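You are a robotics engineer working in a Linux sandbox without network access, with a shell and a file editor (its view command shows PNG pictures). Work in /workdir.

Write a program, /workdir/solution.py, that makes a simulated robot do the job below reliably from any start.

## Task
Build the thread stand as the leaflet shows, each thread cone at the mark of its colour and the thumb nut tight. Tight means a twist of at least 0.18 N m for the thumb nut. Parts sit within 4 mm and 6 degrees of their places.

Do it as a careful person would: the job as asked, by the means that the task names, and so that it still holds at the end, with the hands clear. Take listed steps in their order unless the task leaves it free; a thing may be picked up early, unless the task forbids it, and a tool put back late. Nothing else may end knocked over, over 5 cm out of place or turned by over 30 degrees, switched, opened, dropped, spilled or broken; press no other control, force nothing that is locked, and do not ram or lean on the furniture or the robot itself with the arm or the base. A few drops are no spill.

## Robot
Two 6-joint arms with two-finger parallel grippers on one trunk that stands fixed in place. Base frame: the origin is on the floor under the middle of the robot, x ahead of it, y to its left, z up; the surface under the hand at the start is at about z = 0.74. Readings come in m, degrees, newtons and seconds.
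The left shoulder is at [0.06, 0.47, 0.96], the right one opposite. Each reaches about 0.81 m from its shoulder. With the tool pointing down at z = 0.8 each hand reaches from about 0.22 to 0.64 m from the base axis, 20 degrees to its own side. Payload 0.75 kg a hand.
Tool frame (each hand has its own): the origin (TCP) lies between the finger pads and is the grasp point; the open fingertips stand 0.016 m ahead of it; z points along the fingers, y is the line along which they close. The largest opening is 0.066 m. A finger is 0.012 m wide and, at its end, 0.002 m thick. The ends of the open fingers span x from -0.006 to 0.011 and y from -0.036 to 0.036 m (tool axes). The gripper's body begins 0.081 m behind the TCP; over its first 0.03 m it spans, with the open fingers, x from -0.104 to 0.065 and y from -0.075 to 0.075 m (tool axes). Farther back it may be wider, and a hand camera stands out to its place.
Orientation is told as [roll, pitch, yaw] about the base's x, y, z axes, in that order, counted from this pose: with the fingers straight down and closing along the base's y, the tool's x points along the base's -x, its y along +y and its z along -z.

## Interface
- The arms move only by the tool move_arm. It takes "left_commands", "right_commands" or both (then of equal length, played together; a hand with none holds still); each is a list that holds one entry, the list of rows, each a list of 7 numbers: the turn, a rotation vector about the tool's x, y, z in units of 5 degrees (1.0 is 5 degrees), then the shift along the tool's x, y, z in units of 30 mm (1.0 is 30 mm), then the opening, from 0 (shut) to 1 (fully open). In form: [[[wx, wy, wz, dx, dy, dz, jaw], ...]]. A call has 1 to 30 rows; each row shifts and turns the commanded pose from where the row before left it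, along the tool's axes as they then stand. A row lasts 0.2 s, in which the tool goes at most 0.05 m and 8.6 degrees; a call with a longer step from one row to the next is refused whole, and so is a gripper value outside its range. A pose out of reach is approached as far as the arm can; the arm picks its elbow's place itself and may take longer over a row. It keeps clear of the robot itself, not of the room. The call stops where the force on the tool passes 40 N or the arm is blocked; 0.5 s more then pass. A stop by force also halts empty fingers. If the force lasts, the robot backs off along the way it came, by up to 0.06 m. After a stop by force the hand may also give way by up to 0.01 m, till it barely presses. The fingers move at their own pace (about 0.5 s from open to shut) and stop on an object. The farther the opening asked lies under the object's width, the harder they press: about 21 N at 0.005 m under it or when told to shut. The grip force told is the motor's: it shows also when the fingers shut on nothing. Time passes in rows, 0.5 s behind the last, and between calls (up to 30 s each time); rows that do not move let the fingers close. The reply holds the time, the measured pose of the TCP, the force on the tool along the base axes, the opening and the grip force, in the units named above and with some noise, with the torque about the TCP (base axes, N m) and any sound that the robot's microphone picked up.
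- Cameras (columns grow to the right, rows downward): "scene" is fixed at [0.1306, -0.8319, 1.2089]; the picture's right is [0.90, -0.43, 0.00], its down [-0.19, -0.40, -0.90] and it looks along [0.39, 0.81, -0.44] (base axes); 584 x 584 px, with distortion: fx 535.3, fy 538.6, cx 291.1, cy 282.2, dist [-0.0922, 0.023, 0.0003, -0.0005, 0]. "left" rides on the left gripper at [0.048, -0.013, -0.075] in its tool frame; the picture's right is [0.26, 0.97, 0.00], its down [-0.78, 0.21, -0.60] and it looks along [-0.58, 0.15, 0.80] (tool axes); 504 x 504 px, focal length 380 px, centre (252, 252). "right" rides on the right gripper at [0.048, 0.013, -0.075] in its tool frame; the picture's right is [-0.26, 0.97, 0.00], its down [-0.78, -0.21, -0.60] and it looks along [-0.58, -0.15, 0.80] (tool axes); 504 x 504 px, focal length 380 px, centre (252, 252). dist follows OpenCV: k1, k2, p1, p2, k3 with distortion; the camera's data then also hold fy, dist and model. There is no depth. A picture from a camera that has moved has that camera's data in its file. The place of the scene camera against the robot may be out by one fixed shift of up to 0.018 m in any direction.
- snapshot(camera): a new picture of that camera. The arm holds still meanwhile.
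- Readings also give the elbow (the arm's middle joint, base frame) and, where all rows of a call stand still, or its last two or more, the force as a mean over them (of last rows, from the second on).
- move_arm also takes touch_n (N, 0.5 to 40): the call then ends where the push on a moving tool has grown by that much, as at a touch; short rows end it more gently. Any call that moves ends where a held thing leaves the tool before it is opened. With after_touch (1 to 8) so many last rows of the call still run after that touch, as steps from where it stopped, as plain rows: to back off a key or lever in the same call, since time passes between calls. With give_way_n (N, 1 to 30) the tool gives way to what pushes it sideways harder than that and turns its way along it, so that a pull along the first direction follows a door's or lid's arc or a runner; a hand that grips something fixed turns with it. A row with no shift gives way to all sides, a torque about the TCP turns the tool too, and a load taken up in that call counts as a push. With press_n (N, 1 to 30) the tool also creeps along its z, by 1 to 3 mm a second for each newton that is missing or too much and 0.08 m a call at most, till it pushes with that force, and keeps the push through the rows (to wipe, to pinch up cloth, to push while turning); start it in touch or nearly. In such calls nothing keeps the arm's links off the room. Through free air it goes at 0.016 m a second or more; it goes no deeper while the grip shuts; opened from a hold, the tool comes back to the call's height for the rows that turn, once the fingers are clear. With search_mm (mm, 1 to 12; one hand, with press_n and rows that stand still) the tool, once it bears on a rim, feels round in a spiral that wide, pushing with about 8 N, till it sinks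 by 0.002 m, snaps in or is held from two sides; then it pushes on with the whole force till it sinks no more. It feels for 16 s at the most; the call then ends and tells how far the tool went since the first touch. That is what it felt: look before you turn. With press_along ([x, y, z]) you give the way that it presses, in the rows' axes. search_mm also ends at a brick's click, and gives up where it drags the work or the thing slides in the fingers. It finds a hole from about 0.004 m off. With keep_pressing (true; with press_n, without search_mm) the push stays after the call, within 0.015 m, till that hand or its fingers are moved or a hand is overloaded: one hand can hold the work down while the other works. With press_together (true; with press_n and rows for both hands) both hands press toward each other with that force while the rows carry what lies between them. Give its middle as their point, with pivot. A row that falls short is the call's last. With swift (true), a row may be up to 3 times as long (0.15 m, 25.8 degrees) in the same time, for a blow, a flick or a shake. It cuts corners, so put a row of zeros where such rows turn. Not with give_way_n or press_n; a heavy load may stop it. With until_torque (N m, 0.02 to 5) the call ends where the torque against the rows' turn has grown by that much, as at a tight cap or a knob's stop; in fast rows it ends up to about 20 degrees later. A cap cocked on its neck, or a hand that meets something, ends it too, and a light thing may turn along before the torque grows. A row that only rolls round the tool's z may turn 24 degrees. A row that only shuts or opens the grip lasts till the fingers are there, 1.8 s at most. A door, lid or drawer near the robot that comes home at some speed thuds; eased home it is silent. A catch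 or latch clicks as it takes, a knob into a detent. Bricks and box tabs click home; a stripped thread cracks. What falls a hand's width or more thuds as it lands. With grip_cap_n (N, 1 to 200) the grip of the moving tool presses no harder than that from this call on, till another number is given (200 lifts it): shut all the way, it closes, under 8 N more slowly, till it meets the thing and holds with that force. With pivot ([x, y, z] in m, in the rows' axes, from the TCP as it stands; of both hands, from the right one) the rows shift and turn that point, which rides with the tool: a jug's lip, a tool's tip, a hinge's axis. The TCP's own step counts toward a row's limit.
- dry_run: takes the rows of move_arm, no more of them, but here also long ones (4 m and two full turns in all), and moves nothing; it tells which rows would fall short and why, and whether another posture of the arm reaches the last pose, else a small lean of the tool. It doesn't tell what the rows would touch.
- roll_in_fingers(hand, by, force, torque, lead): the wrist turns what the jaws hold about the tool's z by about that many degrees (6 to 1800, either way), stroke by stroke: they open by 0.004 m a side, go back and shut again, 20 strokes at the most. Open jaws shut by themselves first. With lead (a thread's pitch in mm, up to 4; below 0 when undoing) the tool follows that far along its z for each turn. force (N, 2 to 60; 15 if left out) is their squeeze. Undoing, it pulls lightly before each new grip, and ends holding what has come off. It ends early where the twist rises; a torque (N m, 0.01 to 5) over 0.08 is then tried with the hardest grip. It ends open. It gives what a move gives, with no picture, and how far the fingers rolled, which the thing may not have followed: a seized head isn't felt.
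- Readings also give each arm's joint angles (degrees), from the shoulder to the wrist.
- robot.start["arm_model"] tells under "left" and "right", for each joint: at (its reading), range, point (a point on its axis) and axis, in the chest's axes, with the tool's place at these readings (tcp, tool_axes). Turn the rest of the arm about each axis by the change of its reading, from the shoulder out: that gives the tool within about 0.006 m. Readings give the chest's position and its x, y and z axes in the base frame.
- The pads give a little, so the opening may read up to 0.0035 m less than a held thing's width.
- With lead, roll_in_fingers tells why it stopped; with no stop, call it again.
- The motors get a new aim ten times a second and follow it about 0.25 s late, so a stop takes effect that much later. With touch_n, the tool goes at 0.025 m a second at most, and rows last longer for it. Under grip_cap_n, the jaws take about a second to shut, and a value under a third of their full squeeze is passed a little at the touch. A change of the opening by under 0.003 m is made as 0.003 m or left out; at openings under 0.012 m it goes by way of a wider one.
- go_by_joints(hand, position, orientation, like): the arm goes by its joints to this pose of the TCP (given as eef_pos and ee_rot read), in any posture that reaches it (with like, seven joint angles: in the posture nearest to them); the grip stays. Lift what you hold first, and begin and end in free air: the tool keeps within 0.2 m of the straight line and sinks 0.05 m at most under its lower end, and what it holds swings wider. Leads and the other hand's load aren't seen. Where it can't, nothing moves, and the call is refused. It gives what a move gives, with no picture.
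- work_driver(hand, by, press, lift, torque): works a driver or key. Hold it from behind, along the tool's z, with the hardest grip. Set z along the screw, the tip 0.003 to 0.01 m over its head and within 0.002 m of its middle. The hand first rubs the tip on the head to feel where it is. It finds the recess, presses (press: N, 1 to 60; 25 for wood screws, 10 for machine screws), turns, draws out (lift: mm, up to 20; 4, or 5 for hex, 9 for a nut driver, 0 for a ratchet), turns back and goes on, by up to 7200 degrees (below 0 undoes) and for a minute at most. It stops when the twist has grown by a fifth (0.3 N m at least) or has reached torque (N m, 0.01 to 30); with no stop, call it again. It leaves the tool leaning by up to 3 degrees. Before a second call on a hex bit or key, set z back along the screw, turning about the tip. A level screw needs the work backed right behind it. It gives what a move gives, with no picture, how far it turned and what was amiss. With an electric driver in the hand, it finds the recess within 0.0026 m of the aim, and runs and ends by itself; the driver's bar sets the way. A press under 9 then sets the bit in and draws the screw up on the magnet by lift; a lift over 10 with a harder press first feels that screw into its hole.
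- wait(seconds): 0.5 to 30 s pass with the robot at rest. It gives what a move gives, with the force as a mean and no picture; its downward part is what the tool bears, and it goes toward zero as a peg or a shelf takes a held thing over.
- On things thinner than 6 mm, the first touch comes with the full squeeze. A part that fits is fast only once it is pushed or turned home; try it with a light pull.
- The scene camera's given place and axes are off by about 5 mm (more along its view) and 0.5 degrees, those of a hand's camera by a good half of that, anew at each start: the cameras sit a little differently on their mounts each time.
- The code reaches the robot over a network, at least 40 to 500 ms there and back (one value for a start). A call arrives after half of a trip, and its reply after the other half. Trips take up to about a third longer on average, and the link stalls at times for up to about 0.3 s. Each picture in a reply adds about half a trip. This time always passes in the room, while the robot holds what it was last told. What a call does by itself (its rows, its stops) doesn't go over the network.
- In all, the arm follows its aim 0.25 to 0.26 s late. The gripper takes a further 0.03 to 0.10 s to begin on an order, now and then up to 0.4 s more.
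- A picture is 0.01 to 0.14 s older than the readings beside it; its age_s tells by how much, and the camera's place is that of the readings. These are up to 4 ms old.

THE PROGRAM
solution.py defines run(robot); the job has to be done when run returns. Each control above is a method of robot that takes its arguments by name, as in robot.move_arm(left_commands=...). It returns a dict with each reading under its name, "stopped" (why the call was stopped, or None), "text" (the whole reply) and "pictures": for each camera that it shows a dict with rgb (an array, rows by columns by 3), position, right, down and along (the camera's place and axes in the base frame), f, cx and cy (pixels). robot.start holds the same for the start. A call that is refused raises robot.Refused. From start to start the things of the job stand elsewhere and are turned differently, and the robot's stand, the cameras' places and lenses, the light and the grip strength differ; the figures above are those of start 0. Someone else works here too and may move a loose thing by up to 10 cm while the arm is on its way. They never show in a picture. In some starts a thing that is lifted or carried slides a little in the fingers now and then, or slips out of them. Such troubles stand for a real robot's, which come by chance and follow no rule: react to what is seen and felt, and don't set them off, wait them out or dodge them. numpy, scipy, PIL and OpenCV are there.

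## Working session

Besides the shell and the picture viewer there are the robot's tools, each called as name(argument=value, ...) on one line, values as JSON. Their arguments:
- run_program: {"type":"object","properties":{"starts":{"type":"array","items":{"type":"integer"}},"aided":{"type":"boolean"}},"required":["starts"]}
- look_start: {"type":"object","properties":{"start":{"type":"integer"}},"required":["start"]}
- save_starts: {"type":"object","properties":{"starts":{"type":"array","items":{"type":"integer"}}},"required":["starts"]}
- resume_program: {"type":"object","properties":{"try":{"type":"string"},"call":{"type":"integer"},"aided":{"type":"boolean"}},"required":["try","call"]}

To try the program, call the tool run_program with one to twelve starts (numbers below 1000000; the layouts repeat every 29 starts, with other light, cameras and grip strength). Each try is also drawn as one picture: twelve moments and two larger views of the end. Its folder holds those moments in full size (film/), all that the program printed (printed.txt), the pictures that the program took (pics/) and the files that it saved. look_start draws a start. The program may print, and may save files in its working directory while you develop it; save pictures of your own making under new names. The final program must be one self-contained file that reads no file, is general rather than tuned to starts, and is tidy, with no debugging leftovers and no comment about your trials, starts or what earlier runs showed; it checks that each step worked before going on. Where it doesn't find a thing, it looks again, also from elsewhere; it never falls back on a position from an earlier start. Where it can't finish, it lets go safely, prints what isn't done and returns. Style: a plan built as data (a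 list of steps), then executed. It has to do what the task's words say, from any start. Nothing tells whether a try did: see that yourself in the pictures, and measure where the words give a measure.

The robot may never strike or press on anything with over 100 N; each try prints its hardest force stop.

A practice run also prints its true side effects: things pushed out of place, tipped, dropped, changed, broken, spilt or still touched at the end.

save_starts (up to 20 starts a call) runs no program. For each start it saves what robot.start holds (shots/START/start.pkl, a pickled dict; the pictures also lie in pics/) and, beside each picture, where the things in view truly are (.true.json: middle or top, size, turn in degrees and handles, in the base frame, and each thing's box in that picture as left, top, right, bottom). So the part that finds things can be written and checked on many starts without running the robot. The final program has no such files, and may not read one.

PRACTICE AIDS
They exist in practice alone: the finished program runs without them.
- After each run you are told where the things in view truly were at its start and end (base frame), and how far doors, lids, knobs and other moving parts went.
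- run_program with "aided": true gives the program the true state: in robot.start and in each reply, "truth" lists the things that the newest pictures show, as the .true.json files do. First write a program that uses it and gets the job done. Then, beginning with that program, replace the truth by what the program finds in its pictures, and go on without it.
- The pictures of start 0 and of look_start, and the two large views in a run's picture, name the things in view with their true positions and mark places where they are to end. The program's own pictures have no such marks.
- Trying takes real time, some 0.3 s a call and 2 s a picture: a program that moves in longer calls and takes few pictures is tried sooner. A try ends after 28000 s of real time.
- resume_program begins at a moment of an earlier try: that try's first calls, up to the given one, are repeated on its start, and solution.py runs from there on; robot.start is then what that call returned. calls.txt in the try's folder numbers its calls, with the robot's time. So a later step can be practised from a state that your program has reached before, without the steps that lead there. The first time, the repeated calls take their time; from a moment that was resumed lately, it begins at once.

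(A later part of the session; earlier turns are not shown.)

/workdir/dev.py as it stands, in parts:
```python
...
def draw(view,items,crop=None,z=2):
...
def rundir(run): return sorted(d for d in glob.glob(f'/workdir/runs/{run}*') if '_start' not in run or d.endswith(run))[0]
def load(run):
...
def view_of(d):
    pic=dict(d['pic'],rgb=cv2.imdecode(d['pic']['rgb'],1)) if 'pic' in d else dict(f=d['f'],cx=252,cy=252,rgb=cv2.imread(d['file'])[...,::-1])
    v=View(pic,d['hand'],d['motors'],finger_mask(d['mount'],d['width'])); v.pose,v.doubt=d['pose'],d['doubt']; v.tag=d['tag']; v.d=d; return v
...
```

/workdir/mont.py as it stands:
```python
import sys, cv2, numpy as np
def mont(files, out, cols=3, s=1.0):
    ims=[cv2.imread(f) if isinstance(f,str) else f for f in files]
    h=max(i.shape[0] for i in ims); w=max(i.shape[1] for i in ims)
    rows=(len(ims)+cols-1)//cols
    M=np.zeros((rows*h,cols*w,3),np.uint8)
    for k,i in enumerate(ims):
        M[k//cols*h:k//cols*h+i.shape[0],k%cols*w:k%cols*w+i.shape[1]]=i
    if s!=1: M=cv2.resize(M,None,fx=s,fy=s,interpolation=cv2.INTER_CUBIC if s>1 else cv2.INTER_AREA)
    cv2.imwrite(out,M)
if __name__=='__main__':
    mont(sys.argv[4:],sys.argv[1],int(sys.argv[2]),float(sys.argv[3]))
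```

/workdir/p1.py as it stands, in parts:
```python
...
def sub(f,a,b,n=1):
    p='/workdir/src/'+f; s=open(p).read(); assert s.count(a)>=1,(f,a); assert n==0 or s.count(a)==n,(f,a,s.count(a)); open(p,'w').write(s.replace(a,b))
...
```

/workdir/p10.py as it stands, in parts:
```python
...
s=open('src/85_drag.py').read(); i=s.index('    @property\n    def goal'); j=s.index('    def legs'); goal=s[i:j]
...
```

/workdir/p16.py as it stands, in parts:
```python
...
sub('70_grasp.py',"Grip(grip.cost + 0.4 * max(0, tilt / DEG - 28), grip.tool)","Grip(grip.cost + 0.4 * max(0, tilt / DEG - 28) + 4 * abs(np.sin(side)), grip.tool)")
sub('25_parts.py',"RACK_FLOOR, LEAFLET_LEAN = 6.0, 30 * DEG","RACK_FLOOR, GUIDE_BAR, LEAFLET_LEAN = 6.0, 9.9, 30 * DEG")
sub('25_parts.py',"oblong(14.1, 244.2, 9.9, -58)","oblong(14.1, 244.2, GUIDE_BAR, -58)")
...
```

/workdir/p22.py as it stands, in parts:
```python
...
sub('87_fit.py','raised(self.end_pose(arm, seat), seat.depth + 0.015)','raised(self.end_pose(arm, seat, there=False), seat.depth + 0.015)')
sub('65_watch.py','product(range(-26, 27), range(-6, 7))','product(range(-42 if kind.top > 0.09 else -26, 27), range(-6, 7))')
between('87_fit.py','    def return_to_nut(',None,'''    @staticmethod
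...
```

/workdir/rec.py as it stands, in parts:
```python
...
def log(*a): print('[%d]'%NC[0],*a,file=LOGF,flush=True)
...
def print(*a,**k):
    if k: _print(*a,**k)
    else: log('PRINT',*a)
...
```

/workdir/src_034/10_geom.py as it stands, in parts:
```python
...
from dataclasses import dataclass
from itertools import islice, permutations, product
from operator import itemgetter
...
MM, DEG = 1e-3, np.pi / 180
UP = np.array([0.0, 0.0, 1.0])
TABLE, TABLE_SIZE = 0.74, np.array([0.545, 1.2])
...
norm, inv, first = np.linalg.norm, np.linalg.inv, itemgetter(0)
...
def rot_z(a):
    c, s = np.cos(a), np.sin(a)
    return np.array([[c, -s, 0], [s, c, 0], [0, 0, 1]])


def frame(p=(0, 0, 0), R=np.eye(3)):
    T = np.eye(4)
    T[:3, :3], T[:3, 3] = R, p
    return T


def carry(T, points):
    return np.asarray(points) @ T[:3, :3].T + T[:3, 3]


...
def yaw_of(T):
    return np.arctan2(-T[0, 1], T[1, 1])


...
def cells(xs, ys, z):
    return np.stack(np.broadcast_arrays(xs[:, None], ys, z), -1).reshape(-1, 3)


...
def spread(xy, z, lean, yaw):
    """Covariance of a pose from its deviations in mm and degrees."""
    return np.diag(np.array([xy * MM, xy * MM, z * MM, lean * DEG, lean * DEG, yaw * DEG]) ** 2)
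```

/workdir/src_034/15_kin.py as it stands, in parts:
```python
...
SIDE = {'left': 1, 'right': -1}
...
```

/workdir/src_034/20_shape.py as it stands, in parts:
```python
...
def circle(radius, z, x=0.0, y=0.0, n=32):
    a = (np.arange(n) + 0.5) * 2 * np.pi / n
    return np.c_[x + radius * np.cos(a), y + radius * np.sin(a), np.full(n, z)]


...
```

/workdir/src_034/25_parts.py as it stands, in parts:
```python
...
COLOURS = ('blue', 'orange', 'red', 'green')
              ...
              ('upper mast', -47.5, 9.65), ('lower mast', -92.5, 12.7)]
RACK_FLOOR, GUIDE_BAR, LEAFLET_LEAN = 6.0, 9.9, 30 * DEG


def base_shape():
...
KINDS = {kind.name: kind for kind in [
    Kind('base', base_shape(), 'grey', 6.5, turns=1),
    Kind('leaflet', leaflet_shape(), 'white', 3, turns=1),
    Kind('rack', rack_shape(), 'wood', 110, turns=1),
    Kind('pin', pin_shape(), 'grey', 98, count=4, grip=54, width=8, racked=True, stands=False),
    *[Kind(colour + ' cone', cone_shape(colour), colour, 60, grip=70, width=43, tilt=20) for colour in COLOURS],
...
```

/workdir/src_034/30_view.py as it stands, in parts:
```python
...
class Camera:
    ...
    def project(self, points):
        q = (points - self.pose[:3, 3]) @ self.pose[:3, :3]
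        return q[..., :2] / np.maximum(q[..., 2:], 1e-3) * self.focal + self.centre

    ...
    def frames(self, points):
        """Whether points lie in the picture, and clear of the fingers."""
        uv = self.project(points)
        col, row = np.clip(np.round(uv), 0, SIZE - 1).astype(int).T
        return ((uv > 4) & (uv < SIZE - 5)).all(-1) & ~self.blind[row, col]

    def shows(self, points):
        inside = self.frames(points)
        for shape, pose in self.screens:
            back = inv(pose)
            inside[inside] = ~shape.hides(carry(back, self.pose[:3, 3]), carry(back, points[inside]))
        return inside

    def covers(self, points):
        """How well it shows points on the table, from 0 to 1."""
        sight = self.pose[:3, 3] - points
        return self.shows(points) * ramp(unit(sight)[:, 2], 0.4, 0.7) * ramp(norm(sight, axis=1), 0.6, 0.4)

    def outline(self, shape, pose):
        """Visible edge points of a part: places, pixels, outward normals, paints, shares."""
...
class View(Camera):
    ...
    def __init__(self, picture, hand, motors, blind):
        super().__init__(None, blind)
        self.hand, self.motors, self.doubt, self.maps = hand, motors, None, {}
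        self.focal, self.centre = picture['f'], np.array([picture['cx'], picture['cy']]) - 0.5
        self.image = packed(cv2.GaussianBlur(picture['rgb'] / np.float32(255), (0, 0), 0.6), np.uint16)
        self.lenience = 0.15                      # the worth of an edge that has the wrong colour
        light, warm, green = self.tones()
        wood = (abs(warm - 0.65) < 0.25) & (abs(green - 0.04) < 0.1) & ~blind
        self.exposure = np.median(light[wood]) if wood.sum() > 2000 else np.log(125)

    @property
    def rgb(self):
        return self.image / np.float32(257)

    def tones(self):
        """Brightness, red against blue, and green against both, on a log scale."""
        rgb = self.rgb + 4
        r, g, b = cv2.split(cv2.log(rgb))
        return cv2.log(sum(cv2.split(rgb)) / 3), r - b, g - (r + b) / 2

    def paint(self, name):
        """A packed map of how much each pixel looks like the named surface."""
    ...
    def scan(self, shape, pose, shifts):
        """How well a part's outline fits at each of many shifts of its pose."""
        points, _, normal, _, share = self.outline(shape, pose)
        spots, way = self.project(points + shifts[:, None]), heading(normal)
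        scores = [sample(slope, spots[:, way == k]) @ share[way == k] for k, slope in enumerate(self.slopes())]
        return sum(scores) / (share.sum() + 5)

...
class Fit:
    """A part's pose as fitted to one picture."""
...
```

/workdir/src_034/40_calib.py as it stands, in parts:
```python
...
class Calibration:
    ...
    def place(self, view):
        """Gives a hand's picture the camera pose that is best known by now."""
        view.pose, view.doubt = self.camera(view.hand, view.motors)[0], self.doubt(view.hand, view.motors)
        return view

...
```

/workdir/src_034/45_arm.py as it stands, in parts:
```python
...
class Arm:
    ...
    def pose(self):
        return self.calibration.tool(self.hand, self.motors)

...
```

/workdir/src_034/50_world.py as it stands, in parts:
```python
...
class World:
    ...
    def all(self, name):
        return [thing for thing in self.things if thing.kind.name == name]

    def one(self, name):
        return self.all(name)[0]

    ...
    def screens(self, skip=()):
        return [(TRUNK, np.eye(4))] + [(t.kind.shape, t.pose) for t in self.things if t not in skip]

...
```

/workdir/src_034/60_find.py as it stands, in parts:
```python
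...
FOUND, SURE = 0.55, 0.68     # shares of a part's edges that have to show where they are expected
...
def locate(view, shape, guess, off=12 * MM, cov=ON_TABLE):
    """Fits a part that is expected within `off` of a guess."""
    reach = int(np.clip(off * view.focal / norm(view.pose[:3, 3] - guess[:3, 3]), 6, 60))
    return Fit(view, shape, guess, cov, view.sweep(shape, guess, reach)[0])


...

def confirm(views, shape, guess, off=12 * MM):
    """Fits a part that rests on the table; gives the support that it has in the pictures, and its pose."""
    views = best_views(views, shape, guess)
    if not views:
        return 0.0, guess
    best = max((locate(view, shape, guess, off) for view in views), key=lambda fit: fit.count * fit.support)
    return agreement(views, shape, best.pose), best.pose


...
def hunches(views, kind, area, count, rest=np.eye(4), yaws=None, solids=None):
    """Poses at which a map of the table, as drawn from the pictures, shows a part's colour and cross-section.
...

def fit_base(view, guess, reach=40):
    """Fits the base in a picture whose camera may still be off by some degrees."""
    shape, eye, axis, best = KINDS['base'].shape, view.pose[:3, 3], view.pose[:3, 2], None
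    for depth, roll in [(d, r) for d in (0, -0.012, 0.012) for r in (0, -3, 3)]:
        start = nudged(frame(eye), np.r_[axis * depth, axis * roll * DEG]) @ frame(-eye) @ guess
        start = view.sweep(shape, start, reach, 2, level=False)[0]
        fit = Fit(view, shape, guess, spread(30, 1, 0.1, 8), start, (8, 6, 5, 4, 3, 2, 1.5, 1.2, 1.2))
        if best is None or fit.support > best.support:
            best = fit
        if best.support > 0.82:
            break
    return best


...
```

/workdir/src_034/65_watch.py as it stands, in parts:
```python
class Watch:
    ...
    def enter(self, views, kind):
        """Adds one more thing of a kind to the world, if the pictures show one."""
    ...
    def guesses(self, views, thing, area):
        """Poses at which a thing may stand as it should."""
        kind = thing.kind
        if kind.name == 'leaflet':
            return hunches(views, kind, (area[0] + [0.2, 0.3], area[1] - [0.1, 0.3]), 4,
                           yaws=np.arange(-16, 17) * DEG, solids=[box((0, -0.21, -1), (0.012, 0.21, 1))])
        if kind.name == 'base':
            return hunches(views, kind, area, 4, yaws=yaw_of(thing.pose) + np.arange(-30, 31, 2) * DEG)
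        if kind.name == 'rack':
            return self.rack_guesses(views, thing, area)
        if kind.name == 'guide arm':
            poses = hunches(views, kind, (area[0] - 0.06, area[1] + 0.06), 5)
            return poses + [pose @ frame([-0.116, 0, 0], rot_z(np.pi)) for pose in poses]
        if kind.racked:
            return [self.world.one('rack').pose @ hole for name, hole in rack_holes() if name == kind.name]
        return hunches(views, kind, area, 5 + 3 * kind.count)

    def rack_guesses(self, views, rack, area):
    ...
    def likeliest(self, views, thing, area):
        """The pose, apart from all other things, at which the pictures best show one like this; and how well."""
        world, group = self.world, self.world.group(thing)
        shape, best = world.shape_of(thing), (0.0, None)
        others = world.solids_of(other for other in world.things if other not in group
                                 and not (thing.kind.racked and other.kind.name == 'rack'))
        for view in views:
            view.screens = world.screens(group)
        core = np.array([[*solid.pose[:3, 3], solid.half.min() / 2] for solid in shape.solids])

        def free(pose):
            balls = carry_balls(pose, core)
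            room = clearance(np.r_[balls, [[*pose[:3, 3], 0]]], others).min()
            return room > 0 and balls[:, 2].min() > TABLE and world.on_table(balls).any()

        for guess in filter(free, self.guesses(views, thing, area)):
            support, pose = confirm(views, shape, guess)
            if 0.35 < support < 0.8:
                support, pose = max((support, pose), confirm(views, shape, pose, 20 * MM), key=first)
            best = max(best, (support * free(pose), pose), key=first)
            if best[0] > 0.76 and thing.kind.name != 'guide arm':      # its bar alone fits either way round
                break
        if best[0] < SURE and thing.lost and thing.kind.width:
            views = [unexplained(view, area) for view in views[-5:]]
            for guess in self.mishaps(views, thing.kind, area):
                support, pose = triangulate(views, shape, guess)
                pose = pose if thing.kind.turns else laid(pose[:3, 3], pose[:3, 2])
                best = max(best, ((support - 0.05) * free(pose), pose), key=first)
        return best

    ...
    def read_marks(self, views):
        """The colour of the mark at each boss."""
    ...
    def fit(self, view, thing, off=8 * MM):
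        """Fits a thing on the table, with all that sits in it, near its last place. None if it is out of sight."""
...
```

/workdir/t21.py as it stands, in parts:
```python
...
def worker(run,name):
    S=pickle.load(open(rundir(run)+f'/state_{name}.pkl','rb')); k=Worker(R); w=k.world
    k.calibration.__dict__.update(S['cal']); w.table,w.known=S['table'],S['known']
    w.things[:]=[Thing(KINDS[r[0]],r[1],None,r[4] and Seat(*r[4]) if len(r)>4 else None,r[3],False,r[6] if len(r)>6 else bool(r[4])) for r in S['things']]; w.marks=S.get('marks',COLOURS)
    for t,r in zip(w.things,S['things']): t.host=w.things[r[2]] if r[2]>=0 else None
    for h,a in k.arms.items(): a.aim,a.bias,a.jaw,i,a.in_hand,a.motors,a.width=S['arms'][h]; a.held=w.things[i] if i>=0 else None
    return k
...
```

View /workdir/v/a.png

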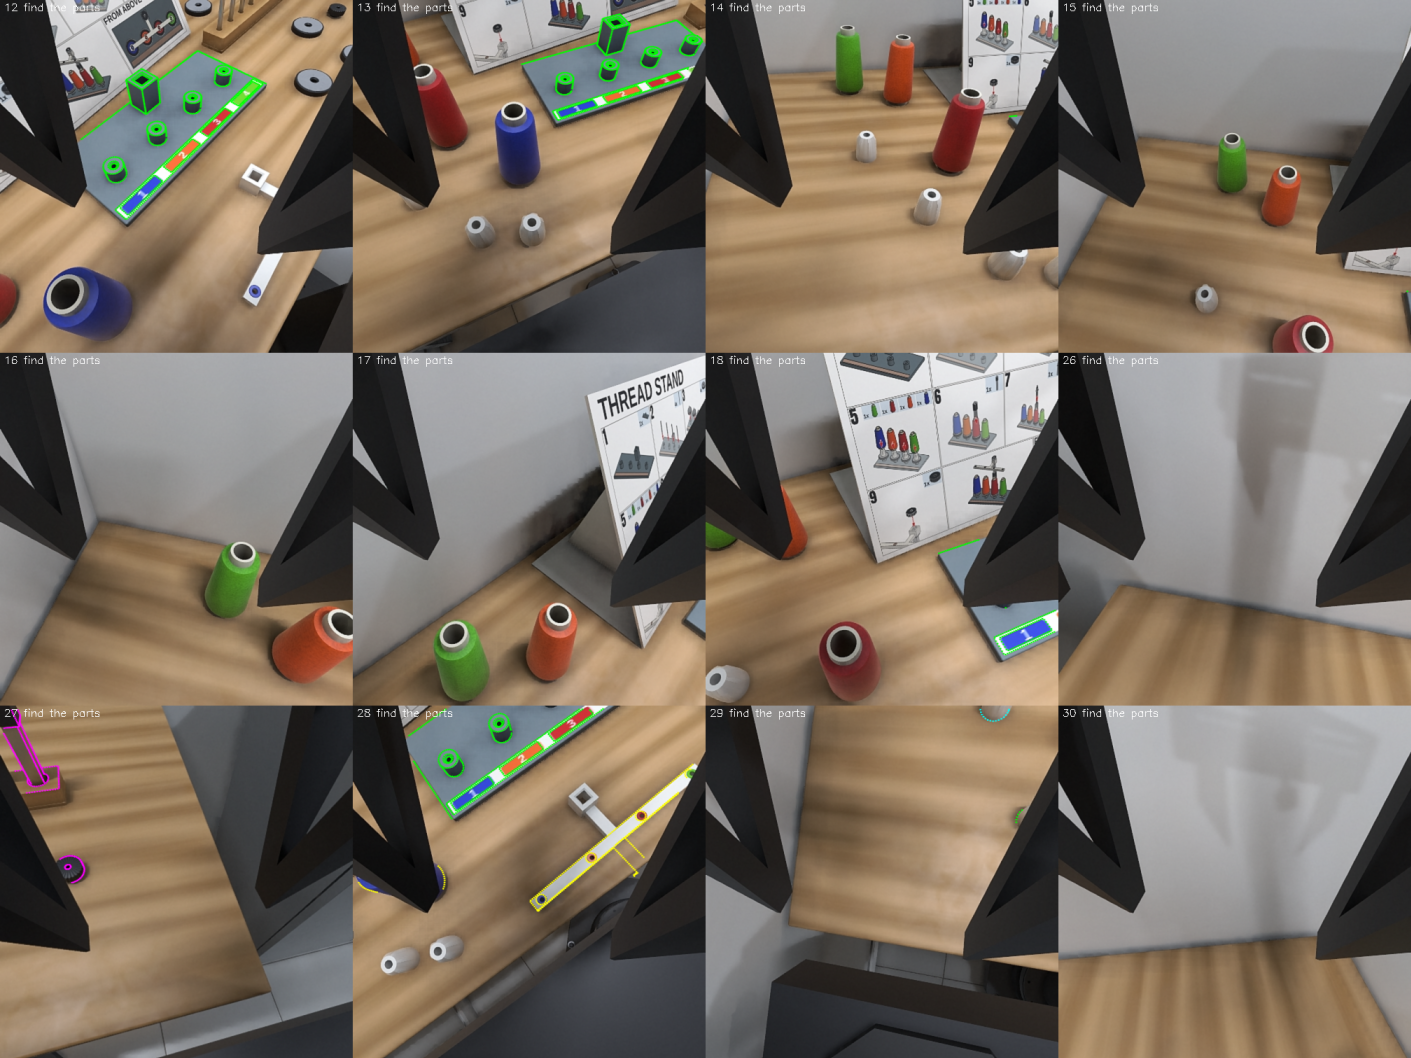

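```bash
cd /workdir && cat t21.py | head -40; cat > t51.py <<'E'
from dev import *
from t21 import worker
run=sys.argv[1]
D=load(run); V=[view_of(d) for d in D['views'][:30]]
k=worker(run,'failed' if run.endswith('33') else 's1'); w=k.world
d=D['views'][26]; 
cal=k.calibration
for v in V: cal.place(v)
name=sys.argv[2]; p=np.array(list(map(float,sys.argv[3:5])))*MM
kind=KINDS[name]
near=[t for t in w.all(name) if norm(t.place[:2]-p)<.03]
for t in near: w.things.remove(t)
H=hunches(V[:26],kind,w.table,5+3*kind.count); print([(h[:2,3]/MM).round() for h in H])
g=frame([*p,TABLE]); ims=[]
for v in V[:26]: v.screens=w.screens([])
print('confirm',confirm(V[:26],kind.shape,g))
for i,v in enumerate(V):
    v.screens=w.screens([]); n=v.outline(kind.shape,g)[4].sum()
    if n>5:
        f=locate(v,kind.shape,g); print(i,'size %.0f sup %.2f'%(n,f.support),(f.pose[:3,3]/MM).round(1),'exp %.2f'%v.exposure)
        ims.append(draw(v,[(kind.shape,f.pose)],(carry(g,UP*.02),40),4)); u=copy(v); u.image=np.repeat(v.paint(kind.paint)[...,None],3,2).astype(np.uint16)*257; ims.append(draw(u,[],(carry(g,UP*.02),40),4))
mont(ims,'v/a.png',4,1)
E
python t51.py 034_start33 holder 260 277
```

```text
from dev import *
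class R: start=pickle.load(open('shots/0/start.pkl','rb'))
def worker(run,name):
    S=pickle.load(open(rundir(run)+f'/state_{name}.pkl','rb')); k=Worker(R); w=k.world
    k.calibration.__dict__.update(S['cal']); w.table,w.known=S['table'],S['known']
    w.things[:]=[Thing(KINDS[r[0]],r[1],None,r[4] and Seat(*r[4]) if len(r)>4 else None,r[3],False,r[6] if len(r)>6 else bool(r[4])) for r in S['things']]; w.marks=S.get('marks',COLOURS)
    for t,r in zip(w.things,S['things']): t.host=w.things[r[2]] if r[2]>=0 else None
    for h,a in k.arms.items(): a.aim,a.bias,a.jaw,i,a.in_hand,a.motors,a.width=S['arms'][h]; a.held=w.things[i] if i>=0 else None
    return k
if __name__=='__main__':
  for run in ('014_start0','014_start20'):
    k=worker(run,'survey'); t0=time.time(); H=k; legs=H.legs(); G=[H.grips_on_base(w) for w in legs]
    for way,g in zip(legs,G): print(len(way),way[0][:2,3],way[-1][:2,3],{h:np.degrees([np.arccos(-T[2,2]),np.arctan2(-T[1,0],-T[0,0])]) for h,T in g.items()},time.time()-t0)
    def pick(thing,how,tool): print(' park',thing.kind.name,thing.place,how[0],np.degrees(how[1:])); return thing
    def put(thing,spot): print('   to',spot[:2,3],yaw_of(spot)/DEG,time.time()-t0); thing.pose=spot
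    k.pick,k.put_down=pick,put; H.clear_way(legs,G)
[array([471., 432.]), array([255.,  -6.]), array([351., 390.]), array([198.,  96.]), array([258., 516.]), array([252., -27.]), array([213.,  18.]), array([543.,  78.]), array([255., 495.]), array([495., 627.]), array([249., 471.]), array([ 558., -156.]), array([216., 231.]), array([396., 417.]), array([ 246., -441.]), array([ 222., -132.]), array([549.,  99.])]
confirm (0.9936156396521363, array([[ 1.   ,  0.005, -0.   ,  0.26 ],
       [-0.005,  1.   ,  0.   ,  0.277],
       [ 0.   , -0.   ,  1.   ,  0.74 ],
       [ 0.   ,  0.   ,  0.   ,  1.   ]]))
6 size 33 sup 0.99 [261.3 277.1 739.9] exp 5.00
11 size 30 sup 1.00 [261.1 277.  740. ] exp 4.95
13 size 62 sup 0.85 [260.4 277.3 740. ] exp 4.89
14 size 12 sup 0.76 [262.  274.5 740. ] exp 4.94
28 size 59 sup 0.92 [260.  276.7 740. ] exp 4.90
```

View /workdir/v/a.png

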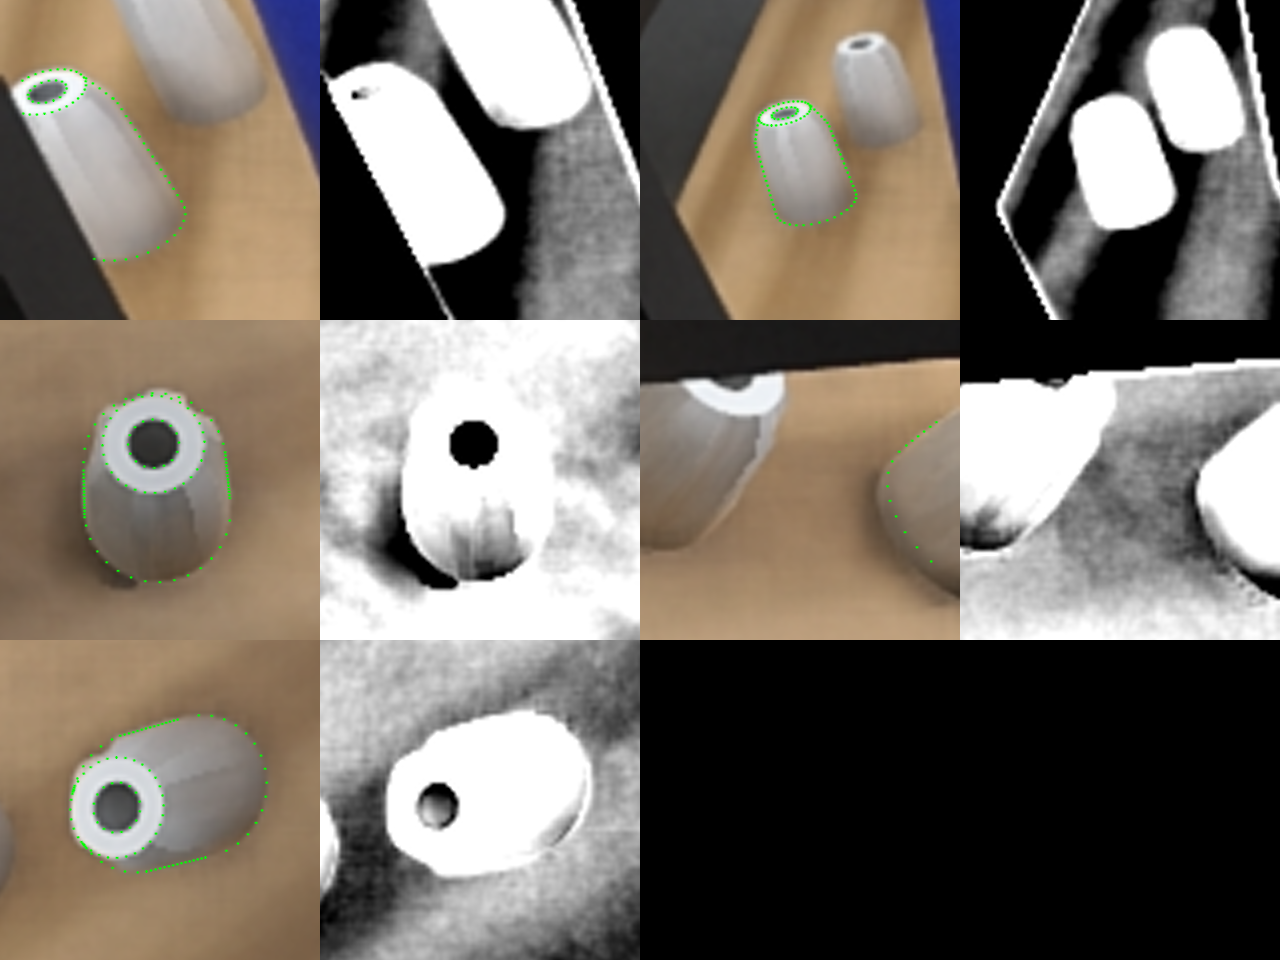

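```bash
cd /workdir && cat > t52.py <<'E'
from dev import *
from t21 import worker
for dr in sorted(glob.glob('runs/03[134]_start*')+glob.glob('runs/029_start*')):
    run=os.path.basename(dr)
    try: k=worker(run,'s1' if os.path.exists(dr+'/state_s1.pkl') else 'failed')
    except Exception as e: continue
    w=k.world; D=load(run); out=run
    if not w.all('holder'): continue
    for hand in SIDE:
        lab=[];wood=[];hol=[];pl=[];bs=[];hl=[];wl=[]
        for d in D['views'][:26]:
            if d['hand']!=hand: continue
            v=k.calibration.place(view_of(d)); v.screens=w.screens(); L,W,G=v.tones(); L=L-v.exposure
            def at(P,M,chk=True):
                P=P[v.shows(P)] if chk else P[v.frames(P)]; uv=np.int32(v.project(P).round()); return list(M[uv[:,1],uv[:,0]])
            b=w.one('base').pose
            lab+=at(carry(b,np.array([[x,y,12.5] for x in (-58,-55,-52) for y in (-74,0,74)])*MM),W)
            bs+=at(carry(b,np.array([[x,y,12.5] for x in (-30,20) for y in (-74,74,-130,130)])*MM),W)
            g=cells(*(np.arange(a+.02,c-.02,.015) for a,c in zip(*w.table)),TABLE+.001); wood+=at(g,W); wl+=at(g,L)
            for t in w.all('holder'):
                P=carry(t.pose,circle(14.6,12,n=16)*MM); hol+=at(P,W); hl+=at(P,L)
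        f=lambda x,q: ' '.join('%5.2f'%a for a in np.percentile(x,q)) if len(x) else '    -'*len(q)
        out+=' | lab %s base %s wood %s hol %s L %s'%(f(lab,[50]),f(bs,[50]),f(wood,[5,50,95]),f(hol,[10,50,90]),f(hl,[10,50])) if hand=='left' else ' | lab %s wood %s'%(f(lab,[50]),f(wood,[5,50]))
    print(out,flush=True)
E
python t52.py
```

```text
029_start12 | lab  0.06 base -0.09 wood  0.52  0.63  0.74 hol  0.24  0.36  0.50 L -0.26 -0.07 | lab  0.02 wood  0.33  0.59
029_start14 | lab  0.04 base -0.08 wood  0.39  0.63  0.73 hol  0.20  0.34  0.58 L -0.10  0.07 | lab -0.02 wood  0.32  0.57
029_start15 | lab  0.07 base -0.09 wood  0.53  0.64  0.74 hol  0.21  0.31  0.49 L -0.13  0.08 | lab  0.10 wood  0.55  0.66
029_start16 | lab  0.01 base -0.17 wood  0.36  0.55  0.66 hol  0.18  0.28  0.40 L -0.32 -0.07 | lab  0.18 wood  0.53  0.74
029_start18 | lab  0.05 base -0.13 wood  0.36  0.59  0.70 hol  0.16  0.28  0.50 L -0.14  0.11 | lab  0.04 wood  0.42  0.60
029_start19 | lab  0.07 base -0.09 wood  0.41  0.63  0.73 hol  0.19  0.28  0.52 L -0.14  0.08 | lab  0.07 wood  0.45  0.63
029_start21 | lab  0.08 base -0.08 wood  0.46  0.63  0.73 hol  0.23  0.35  0.49 L -0.25  0.00 | lab -0.00 wood  0.34  0.56
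029_start22 | lab  0.13 base -0.04 wood  0.50  0.68  0.78 hol  0.24  0.38  0.56 L -0.13  0.07 | lab  0.06 wood  0.43  0.62
029_start23 | lab  0.08 base -0.10 wood  0.51  0.64  0.74 hol  0.21  0.34  0.54 L -0.22 -0.01 | lab  0.02 wood  0.46  0.57
029_start24 | lab  0.04 base -0.12 wood  0.46  0.60  0.70 hol  0.20  0.31  0.47 L -0.18  0.09 | lab  0.06 wood  0.46  0.62
031_start12 | lab  0.06 base -0.09 wood  0.53  0.63  0.74 hol  0.24  0.38  0.53 L -0.31 -0.06 | lab  0.02 wood  0.29  0.58
031_start13 | lab  0.09 base -0.05 wood  0.55  0.67  0.77 hol  0.20  0.31  0.54 L -0.09  0.10 | lab  0.14 wood  0.59  0.71
031_start14 | lab  0.04 base -0.08 wood  0.41  0.63  0.73 hol  0.19  0.32  0.53 L -0.13  0.07 | lab -0.02 wood  0.32  0.57
031_start15 | lab  0.07 base -0.09 wood  0.54  0.64  0.74 hol  0.21  0.32  0.49 L -0.13  0.07 | lab  0.09 wood  0.56  0.66
031_start16 | lab  0.01 base -0.17 wood  0.37  0.54  0.65 hol  0.16  0.28  0.38 L -0.23 -0.05 | lab  0.18 wood  0.57  0.74
031_start17 | lab -0.00 base -0.12 wood  0.39  0.58  0.68 hol  0.17  0.30  0.41 L -0.21 -0.02 | lab  0.14 wood  0.60  0.72
031_start20 | lab  0.09 base -0.08 wood  0.52  0.65  0.75 hol  0.23  0.35  0.52 L -0.17  0.01 | lab  0.02 wood  0.49  0.59
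031_start21 | lab  0.08 base -0.08 wood  0.47  0.63  0.73 hol  0.23  0.35  0.49 L -0.23  0.00 | lab  0.00 wood  0.32  0.56
031_start23 | lab  0.08 base -0.10 wood  0.52  0.64  0.74 hol  0.21  0.34  0.51 L -0.21  0.01 | lab  0.02 wood  0.46  0.57
031_start25 | lab  0.05 base -0.11 wood  0.45  0.60  0.70 hol  0.23  0.36  0.51 L -0.17  0.02 | lab  0.00 wood  0.38  0.56
033_start0 | lab  0.10 base -0.07 wood  0.52  0.66  0.77 hol  0.23  0.37  0.52 L -0.34 -0.02 | lab  0.06 wood  0.49  0.61
033_start13 | lab  0.10 base -0.05 wood  0.53  0.67  0.76 hol  0.21  0.34  0.53 L -0.14  0.08 | lab  0.14 wood  0.50  0.71
033_start17 | lab -0.00 base -0.12 wood  0.41  0.58  0.68 hol  0.17  0.30  0.39 L -0.19 -0.01 | lab  0.13 wood  0.61  0.72
033_start20 | lab  0.09 base -0.08 wood  0.52  0.65  0.75 hol  0.22  0.35  0.53 L -0.18  0.03 | lab  0.02 wood  0.49  0.59
033_start21 | lab  0.08 base -0.08 wood  0.52  0.63  0.73 hol  0.22  0.35  0.47 L -0.21  0.01 | lab  0.00 wood  0.45  0.56
033_start23 | lab  0.08 base -0.09 wood  0.52  0.64  0.74 hol  0.20  0.35  0.55 L -0.27 -0.03 | lab  0.02 wood  0.43  0.57
033_start25 | lab  0.05 base -0.11 wood  0.45  0.60  0.70 hol  0.23  0.36  0.50 L -0.15  0.02 | lab  0.00 wood  0.40  0.56
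033_start26 | lab  0.01 base -0.08 wood  0.48  0.62  0.72 hol  0.23  0.37  0.58 L -0.43 -0.07 | lab  0.03 wood  0.50  0.62
033_start8 | lab -0.10 base -0.09 wood -0.23  0.01  0.56 hol -0.12  0.44  0.50 L -0.69 -0.18 | lab -0.04 wood -0.02  0.50
033_start9 | lab  0.03 base -0.12 wood  0.42  0.59  0.70 hol  0.24  0.39  0.50 L -0.37 -0.06 | lab  0.00 wood  0.46  0.62
034_start30 | lab -0.06 base -0.26 wood  0.25  0.48  0.57 hol  0.05  0.17  0.34 L -0.07  0.13 | lab -0.04 wood  0.32  0.50
034_start31 | lab  0.03 base -0.14 wood  0.41  0.57  0.68 hol  0.14  0.27  0.41 L -0.22  0.03 | lab  0.04 wood  0.40  0.60
034_start32 | lab  0.02 base -0.14 wood  0.46  0.58  0.68 hol  0.15  0.29  0.45 L -0.38  0.02 | lab  0.06 wood  0.50  0.61
034_start33 | lab -0.02 base -0.22 wood  0.32  0.47  0.58 hol  0.16  0.27  0.46 L -0.45 -0.14 | lab -0.03 wood  0.32  0.48
034_start34 | lab  0.04 base -0.12 wood  0.45  0.61  0.71 hol  0.16  0.26  0.40 L -0.10  0.08 | lab  0.05 wood  0.50  0.62
034_start36 | lab  0.15 base  0.02 wood  0.56  0.74  0.85 hol  0.31  0.44  0.63 L -0.11  0.10 | lab  0.07 wood  0.50  0.65
034_start37 | lab  0.04 base -0.12 wood  0.44  0.60  0.70 hol  0.17  0.28  0.48 L -0.15 -0.00 | lab  0.14 wood  0.58  0.71
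034_start40 | lab  0.15 base  0.00 wood  0.59  0.73  0.83 hol  0.32  0.44  0.59 L -0.18  0.03 | lab -0.02 wood  0.32  0.56
034_start56 | lab  0.15 base  0.01 wood  0.59  0.74  0.84 hol  0.33  0.47  0.63 L -0.14  0.02 | lab  0.03 wood  0.51  0.62
034_start57 | lab -0.01 base -0.19 wood  0.43  0.54  0.64 hol  0.09  0.20  0.39 L -0.12  0.12 | lab  0.03 wood  0.42  0.58
```

```bash
cd /workdir && cat > t53.py <<'E'
"""replays the survey's detection on saved pictures"""
from dev import *
import dev
from t21 import worker
def replay(run,n=26,verbose=False):
    dr=rundir(run); k=worker(run,'s1' if os.path.exists(dr+'/state_s1.pkl') else 'failed'); w=k.world; D=load(run)
    true=list(w.things); w.things[:]=w.things[:1]; wt=k.watch; wt.look_at=lambda *a,**kw:[]
    V=[k.calibration.place(view_of(d)) for d in D['views'][:n]]
    sup=[]; old=wt.likeliest
    def lk(views,thing,area):
        r=old(views,thing,area); sup.append((round(r[0],2),thing.kind.name)); return r
    wt.likeliest=lk; t0=time.time()
    for kind in KINDS.values():
        while not kind.racked and len(w.all(kind.name))<kind.count and wt.enter(V,kind): pass
    miss=[(t.kind.name,(t.place[:2]/MM).round()) for t in true if not any(norm(o.place-t.place)<.008 for o in w.all(t.kind.name))]
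    extra=[(t.kind.name,(t.place[:2]/MM).round()) for t in w.things if not any(norm(o.place-t.place)<.008 for o in true if o.kind is t.kind)]
    print(run,'%.0fs'%(time.time()-t0),'miss',miss,'extra',extra,'low',sorted(s for s in sup if s[0]<.8),wt.read_marks(V)==list(COLOURS) or 'MARKS',flush=True)
    return k,V
if __name__=='__main__':
    for run in sys.argv[1:]: replay(run)
E
cat > t54.py <<'E'
from t53 import *
old=dev.confirm
def cf(views,shape,guess,*a):
    r=old(views,shape,guess,*a)
    if len(shape.data)==len(KINDS['guide arm'].shape.data): print((guess[:2,3]/MM).round(),round(yaw_of(guess)/DEG),'->%.2f'%r[0],(r[1][:2,3]/MM).round(),round(yaw_of(r[1])/DEG))
    return r
dev.confirm=cf
replay('034_start33')
E
python t54.py
```

```text
[189.  87.] 180 ->0.68 [185.  87.] -178
[185.  87.] -178 ->0.68 [185.  87.] -178
[303.  45.] 0 ->0.91 [303.  48.] 3
[582. 585.] -88 ->0.31 [582. 586.] -91
[305.  86.] 0 ->0.36 [301.  88.] 2
[301.  88.] 2 ->0.46 [301.  73.] 2
[187.  45.] 180 ->0.92 [187.  43.] -178
034_start33 18s miss [('holder', array([281., 329.]))] extra [] low [(np.float64(0.25), 'holder'), (np.float64(0.77), 'blue cone'), (np.float64(0.79), 'orange cone'), (np.float64(0.79), 'plate')] True
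```

```bash
cd /workdir && cat p1.py | head -20; cat > p23.py <<'E'
from p1 import sub,between
sub('30_view',"""        light, warm, green = self.tones()
        wood = (abs(warm - 0.65) < 0.25) & (abs(green - 0.04) < 0.1) & ~blind
        self.exposure = np.median(light[wood]) if wood.sum() > 2000 else np.log(125)

    @property
    def rgb(self):
        return self.image / np.float32(257)
""","""        self.exposure, self.gains = np.log(125), np.ones(3, np.float32)
        light, warm, green = self.tones()
        wood = (abs(warm - 0.6) < 0.32) & (abs(green - 0.04) < 0.12) & (light > 4) & ~blind
        if wood.sum() > 5000:                     # the table's wood sets the exposure and the colour balance
            warm, green = np.median(warm[wood]) - 0.65, np.median(green[wood]) - 0.04
            self.exposure, self.gains = np.median(light[wood]), np.float32(np.exp([-warm / 2, -green, warm / 2]))

    @property
    def rgb(self):
        return self.image * (self.gains / 257)
""")
sub('60_find',"""def confirm(views""",'''def evidence(views, shape, pose):
    """How many more of a part's edges the pictures show than they miss."""
    fits = [Fit(view, shape, pose, spread(2, 1, 0.3, 1)) for view in views]
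    return sum(2 * fit.count - fit.view.outline(shape, fit.pose)[4].sum() for fit in fits)


def confirm(views''')
sub('60_find',"""def fit_base(view""",'''def sketches(views, kind, area, count):
    """Poses at which edges that nothing known explains look like a round part, whatever their colour."""
    grid, found = cells(*(np.arange(a + 0.02, b, 0.04) for a, b in zip(*area)), TABLE), []
    shifts = cells(*[np.arange(-21, 22, 1.5) * MM] * 2, 0)
    for view in (unexplained(view, area) for view in views):
        for p in grid[view.covers(grid + UP * kind.level * MM) > 0.3]:
            scores = view.scan(kind.shape, frame(p), shifts)
            found.append((scores.max(), p + shifts[scores.argmax()]))
    while found and count:
        place, count = max(found, key=first)[1], count - 1
        found = [item for item in found if norm(item[1] - place) > 0.012]
        yield frame(place)


def fit_base(view''')
sub('65_watch',"""            return poses + [pose @ frame([-0.116, 0, 0], rot_z(np.pi)) for pose in poses]
""","""            return poses + [pose @ ABOUT_THE_BAR for pose in poses]
""")
sub('65_watch',"""        return hunches(views, kind, area, 5 + 3 * kind.count)
""","""        return chain(hunches(views, kind, area, 5 + 3 * kind.count), sketches(views, kind, area, 6))
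""")
sub('65_watch',"""                                 and not (thing.kind.racked and other.kind.name == 'rack'))
""","""                                 and not (thing.kind.racked and other.kind.name == 'rack'))
""")
sub('65_watch',"""            if best[0] > 0.76 and thing.kind.name != 'guide arm':      # its bar alone fits either way round
                break
""","""            if best[0] > (0.88 if thing.kind.name == 'guide arm' else 0.76):
                break
        if thing.kind.name == 'guide arm' and best[0] > FOUND:      # its bar alone fits either way round
            best = max(best, confirm(views, shape, best[1] @ ABOUT_THE_BAR),
                       key=lambda twin: evidence(views, shape, twin[1]))
""")
sub('25_parts',"""RACK_FLOOR, GUIDE_BAR, LEAFLET_LEAN = 6.0, 9.9, 30 * DEG
""","""RACK_FLOOR, GUIDE_BAR, LEAFLET_LEAN = 6.0, 9.9, 30 * DEG
ABOUT_THE_BAR = frame([-0.116, 0, 0], rot_z(np.pi))      # turns the guide arm end for end
""")
sub('10_geom',"import islice,","import chain, islice,")
E
python p23.py; export OMP_NUM_THREADS=1; A=$(ls -d runs/034_* runs/033_* runs/029_* | xargs -n1 basename | grep -v 033_start8); (timeout 570 python t53.py $(echo "$A" | awk 'NR%2') > m1.txt 2>&1 &); timeout 570 python t53.py $(echo "$A" | awk 'NR%2==0') > m2.txt 2>&1; sleep 15; cat m1.txt m2.txt | sed 's/np.float64//g; s/array//g' | sort | cut -c1-220
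```

```text
import re
def sub(f,a,b,n=1):
    p='/workdir/src/'+f; s=open(p).read(); assert s.count(a)>=1,(f,a); assert n==0 or s.count(a)==n,(f,a,s.count(a)); open(p,'w').write(s.replace(a,b))
def between(f,a,b,new):
    p='/workdir/src/'+f; s=open(p).read(); i=s.index(a); j=s.index(b,i+1) if b else len(s); open(p,'w').write(s[:i]+new+s[j:])
029_start12 26s miss [] extra [] low [((0.69), 'plate'), ((0.7), 'plate'), ((0.74), 'blue cone'), ((0.78), 'plate'), ((0.78), 'plate')] True
029_start14 33s miss [] extra [] low [((0.67), 'blue cone'), ((0.67), 'blue cone'), ((0.73), 'plate'), ((0.75), 'plate'), ((0.77), 'plate')] True
029_start15 21s miss [] extra [] low [((0.77), 'blue cone')] True
029_start16 35s miss [] extra [('rack', ([ 470., -265.])), ('pin', ([ 417., -182.])), ('pin', ([ 436., -212.])), ('pin', ([ 455., -241.])), ('pin', ([ 474., -271.])), ('upper mast', ([ 495., -305.])), ('lower mast', ([ 5
029_start18 22s miss [('blue cone', ([392., 353.]))] extra [] low [((0.13), 'blue cone'), ((0.78), 'plate')] True
029_start19 21s miss [] extra [] low [((0.71), 'plate'), ((0.77), 'plate'), ((0.77), 'plate'), ((0.79), 'blue cone')] True
029_start21 22s miss [] extra [] low [((0.76), 'plate'), ((0.77), 'plate'), ((0.77), 'plate'), ((0.79), 'blue cone')] True
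029_start22 25s miss [('thumb nut', ([ 376., -405.]))] extra [] low [((0.03), 'thumb nut'), ((0.66), 'plate'), ((0.66), 'plate'), ((0.73), 'blue cone')] True
029_start23 19s miss [] extra [] low [((0.73), 'plate')] True
029_start24 21s miss [('holder', ([395., 378.]))] extra [] low [((0.08), 'holder')] True
033_start0 24s miss [] extra [] low [((0.73), 'blue cone'), ((0.76), 'plate'), ((0.78), 'plate'), ((0.79), 'plate')] True
033_start13 30s miss [] extra [] low [((0.65), 'plate'), ((0.65), 'plate'), ((0.73), 'plate'), ((0.74), 'blue cone'), ((0.76), 'plate'), ((0.78), 'plate')] True
033_start17 25s miss [] extra [] low [((0.64), 'blue cone'), ((0.64), 'blue cone'), ((0.72), 'plate'), ((0.74), 'plate'), ((0.79), 'plate')] True
033_start20 23s miss [] extra [] low [((0.69), 'plate'), ((0.75), 'blue cone')] True
033_start21 24s miss [] extra [] low [((0.76), 'plate'), ((0.76), 'plate'), ((0.77), 'plate')] True
033_start23 19s miss [] extra [] low [((0.62), 'plate'), ((0.62), 'plate')] True
033_start25 20s miss [] extra [] low [((0.7), 'plate'), ((0.78), 'blue cone'), ((0.78), 'holder'), ((0.79), 'plate')] True
033_start26 16s miss [] extra [] low [((0.71), 'thumb nut'), ((0.75), 'plate'), ((0.77), 'plate'), ((0.77), 'plate')] True
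033_start9 13s miss [] extra [] low [((0.73), 'plate')] True
034_start30 12s miss [('holder', ([296., 350.])), ('holder', ([394., 327.])), ('holder', ([359., 269.]))] extra [] low [((0.18), 'holder'), ((0.78), 'plate')] True
034_start31 16s miss [('thumb nut', ([ 427., -325.]))] extra [] low [(0.0, 'thumb nut'), ((0.69), 'plate'), ((0.75), 'blue cone'), ((0.79), 'plate'), ((0.79), 'red cone')] True
034_start32 14s miss [] extra [] low [((0.76), 'plate'), ((0.79), 'plate')] True
034_start33 15s miss [('holder', ([281., 329.]))] extra [] low [((0.25), 'holder'), ((0.77), 'blue cone'), ((0.79), 'orange cone'), ((0.79), 'plate')] True
034_start34 15s miss [] extra [] low [((0.79), 'blue cone')] True
034_start36 16s miss [] extra [] low [((0.63), 'plate'), ((0.63), 'plate'), ((0.73), 'blue cone')] True
034_start37 17s miss [] extra [] low [] True
034_start40 20s miss [] extra [] low [((0.62), 'thumb nut'), ((0.62), 'thumb nut'), ((0.68), 'plate'), ((0.76), 'plate'), ((0.76), 'plate'), ((0.77), 'plate'), ((0.78), 'blue cone')] True
034_start56 20s miss [] extra [] low [((0.71), 'blue cone'), ((0.73), 'plate'), ((0.76), 'guide arm'), ((0.76), 'red cone')] True
034_start57 16s miss [] extra [] low [((0.79), 'blue cone'), ((0.79), 'plate')] TrueTraceback (most recent call last):
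  File "/workdir/p23.py", line 2, in <module>
    sub('30_view',"""        light, warm, green = self.tones()
    ~~~^^^^^^^^^^^^^^^^^^^^^^^^^^^^^^^^^^^^^^^^^^^^^^^^^^^^^^^
            wood = (abs(warm - 0.65) < 0.25) & (abs(green - 0.04) < 0.1) & ~blind
            ^^^^^^^^^^^^^^^^^^^^^^^^^^^^^^^^^^^^^^^^^^^^^^^^^^^^^^^^^^^^^^^^^^^^^
    ...<14 lines>...
            return self.image * (self.gains / 257)
            ^^^^^^^^^^^^^^^^^^^^^^^^^^^^^^^^^^^^^^
    """)
    ^^^^
  File "/workdir/p1.py", line 3, in sub
    p='/workdir/src/'+f; s=open(p).read(); assert s.count(a)>=1,(f,a); assert n==0 or s.count(a)==n,(f,a,s.count(a)); open(p,'w').write(s.replace(a,b))
                           ~~~~^^^
FileNotFoundError: [Errno 2] No such file or directory: '/workdir/src/30_view'
```

```bash
cd /workdir && cat m1.txt m2.txt > base53.txt; sed -i "s#p='/workdir/src/'+f;#p='/workdir/src/'+f.replace('.py','')+'.py';#" p1.py && python p23.py && export OMP_NUM_THREADS=1 && A=$(ls -d runs/034_* runs/033_* runs/029_* | xargs -n1 basename | grep -v 033_start8) && { (timeout 560 python t53.py $(echo "$A" | awk 'NR%2') > m1.txt 2>&1 &); timeout 560 python t53.py $(echo "$A" | awk 'NR%2==0') > m2.txt 2>&1; sleep 15; cat m1.txt m2.txt | sed 's/np.float64//g; s/array//g' | sort | cut -c1-200; }
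```

```text
029_start12 117s miss [] extra [] low [((0.68), 'plate'), ((0.68), 'plate'), ((0.7), 'plate'), ((0.72), 'blue cone'), ((0.78), 'plate'), ((0.79), 'plate')] True
029_start14 110s miss [] extra [] low [((0.62), 'blue cone'), ((0.62), 'blue cone'), ((0.73), 'plate'), ((0.75), 'plate'), ((0.77), 'plate')] True
029_start15 28s miss [] extra [] low [((0.76), 'blue cone')] True
029_start16 103s miss [] extra [('rack', ([ 470., -265.])), ('pin', ([ 417., -182.])), ('pin', ([ 436., -212.])), ('pin', ([ 455., -241.])), ('pin', ([ 474., -271.])), ('upper mast', ([ 495., -305.]))
029_start18 105s miss [('red cone', ([334., 246.])), ('blue cone', ([392., 353.]))] extra [('blue cone', ([334., 246.]))] low [((0.49), 'red cone'), ((0.49), 'red cone'), ((0.57), 'blue cone'), ((0.57
029_start19 77s miss [] extra [] low [((0.72), 'plate'), ((0.76), 'blue cone'), ((0.77), 'plate'), ((0.78), 'plate')] True
029_start21 22s miss [] extra [] low [((0.77), 'blue cone'), ((0.77), 'plate'), ((0.77), 'plate'), ((0.78), 'plate')] True
029_start22 69s miss [('thumb nut', ([ 376., -405.]))] extra [] low [((0.43), 'thumb nut'), ((0.67), 'plate'), ((0.67), 'plate'), ((0.74), 'blue cone')] True
029_start23 32s miss [] extra [] low [((0.72), 'plate')] True
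029_start24 33s miss [] extra [] low [] True
033_start0 39s miss [] extra [] low [((0.74), 'blue cone'), ((0.75), 'plate'), ((0.78), 'plate'), ((0.79), 'plate')] True
033_start13 117s miss [] extra [] low [((0.67), 'plate'), ((0.67), 'plate'), ((0.74), 'plate'), ((0.75), 'blue cone'), ((0.78), 'plate')] True
033_start17 96s miss [] extra [] low [((0.62), 'blue cone'), ((0.62), 'blue cone'), ((0.74), 'plate'), ((0.75), 'plate')] True
033_start21 21s miss [] extra [] low [((0.76), 'plate'), ((0.77), 'plate'), ((0.78), 'plate')] True
```

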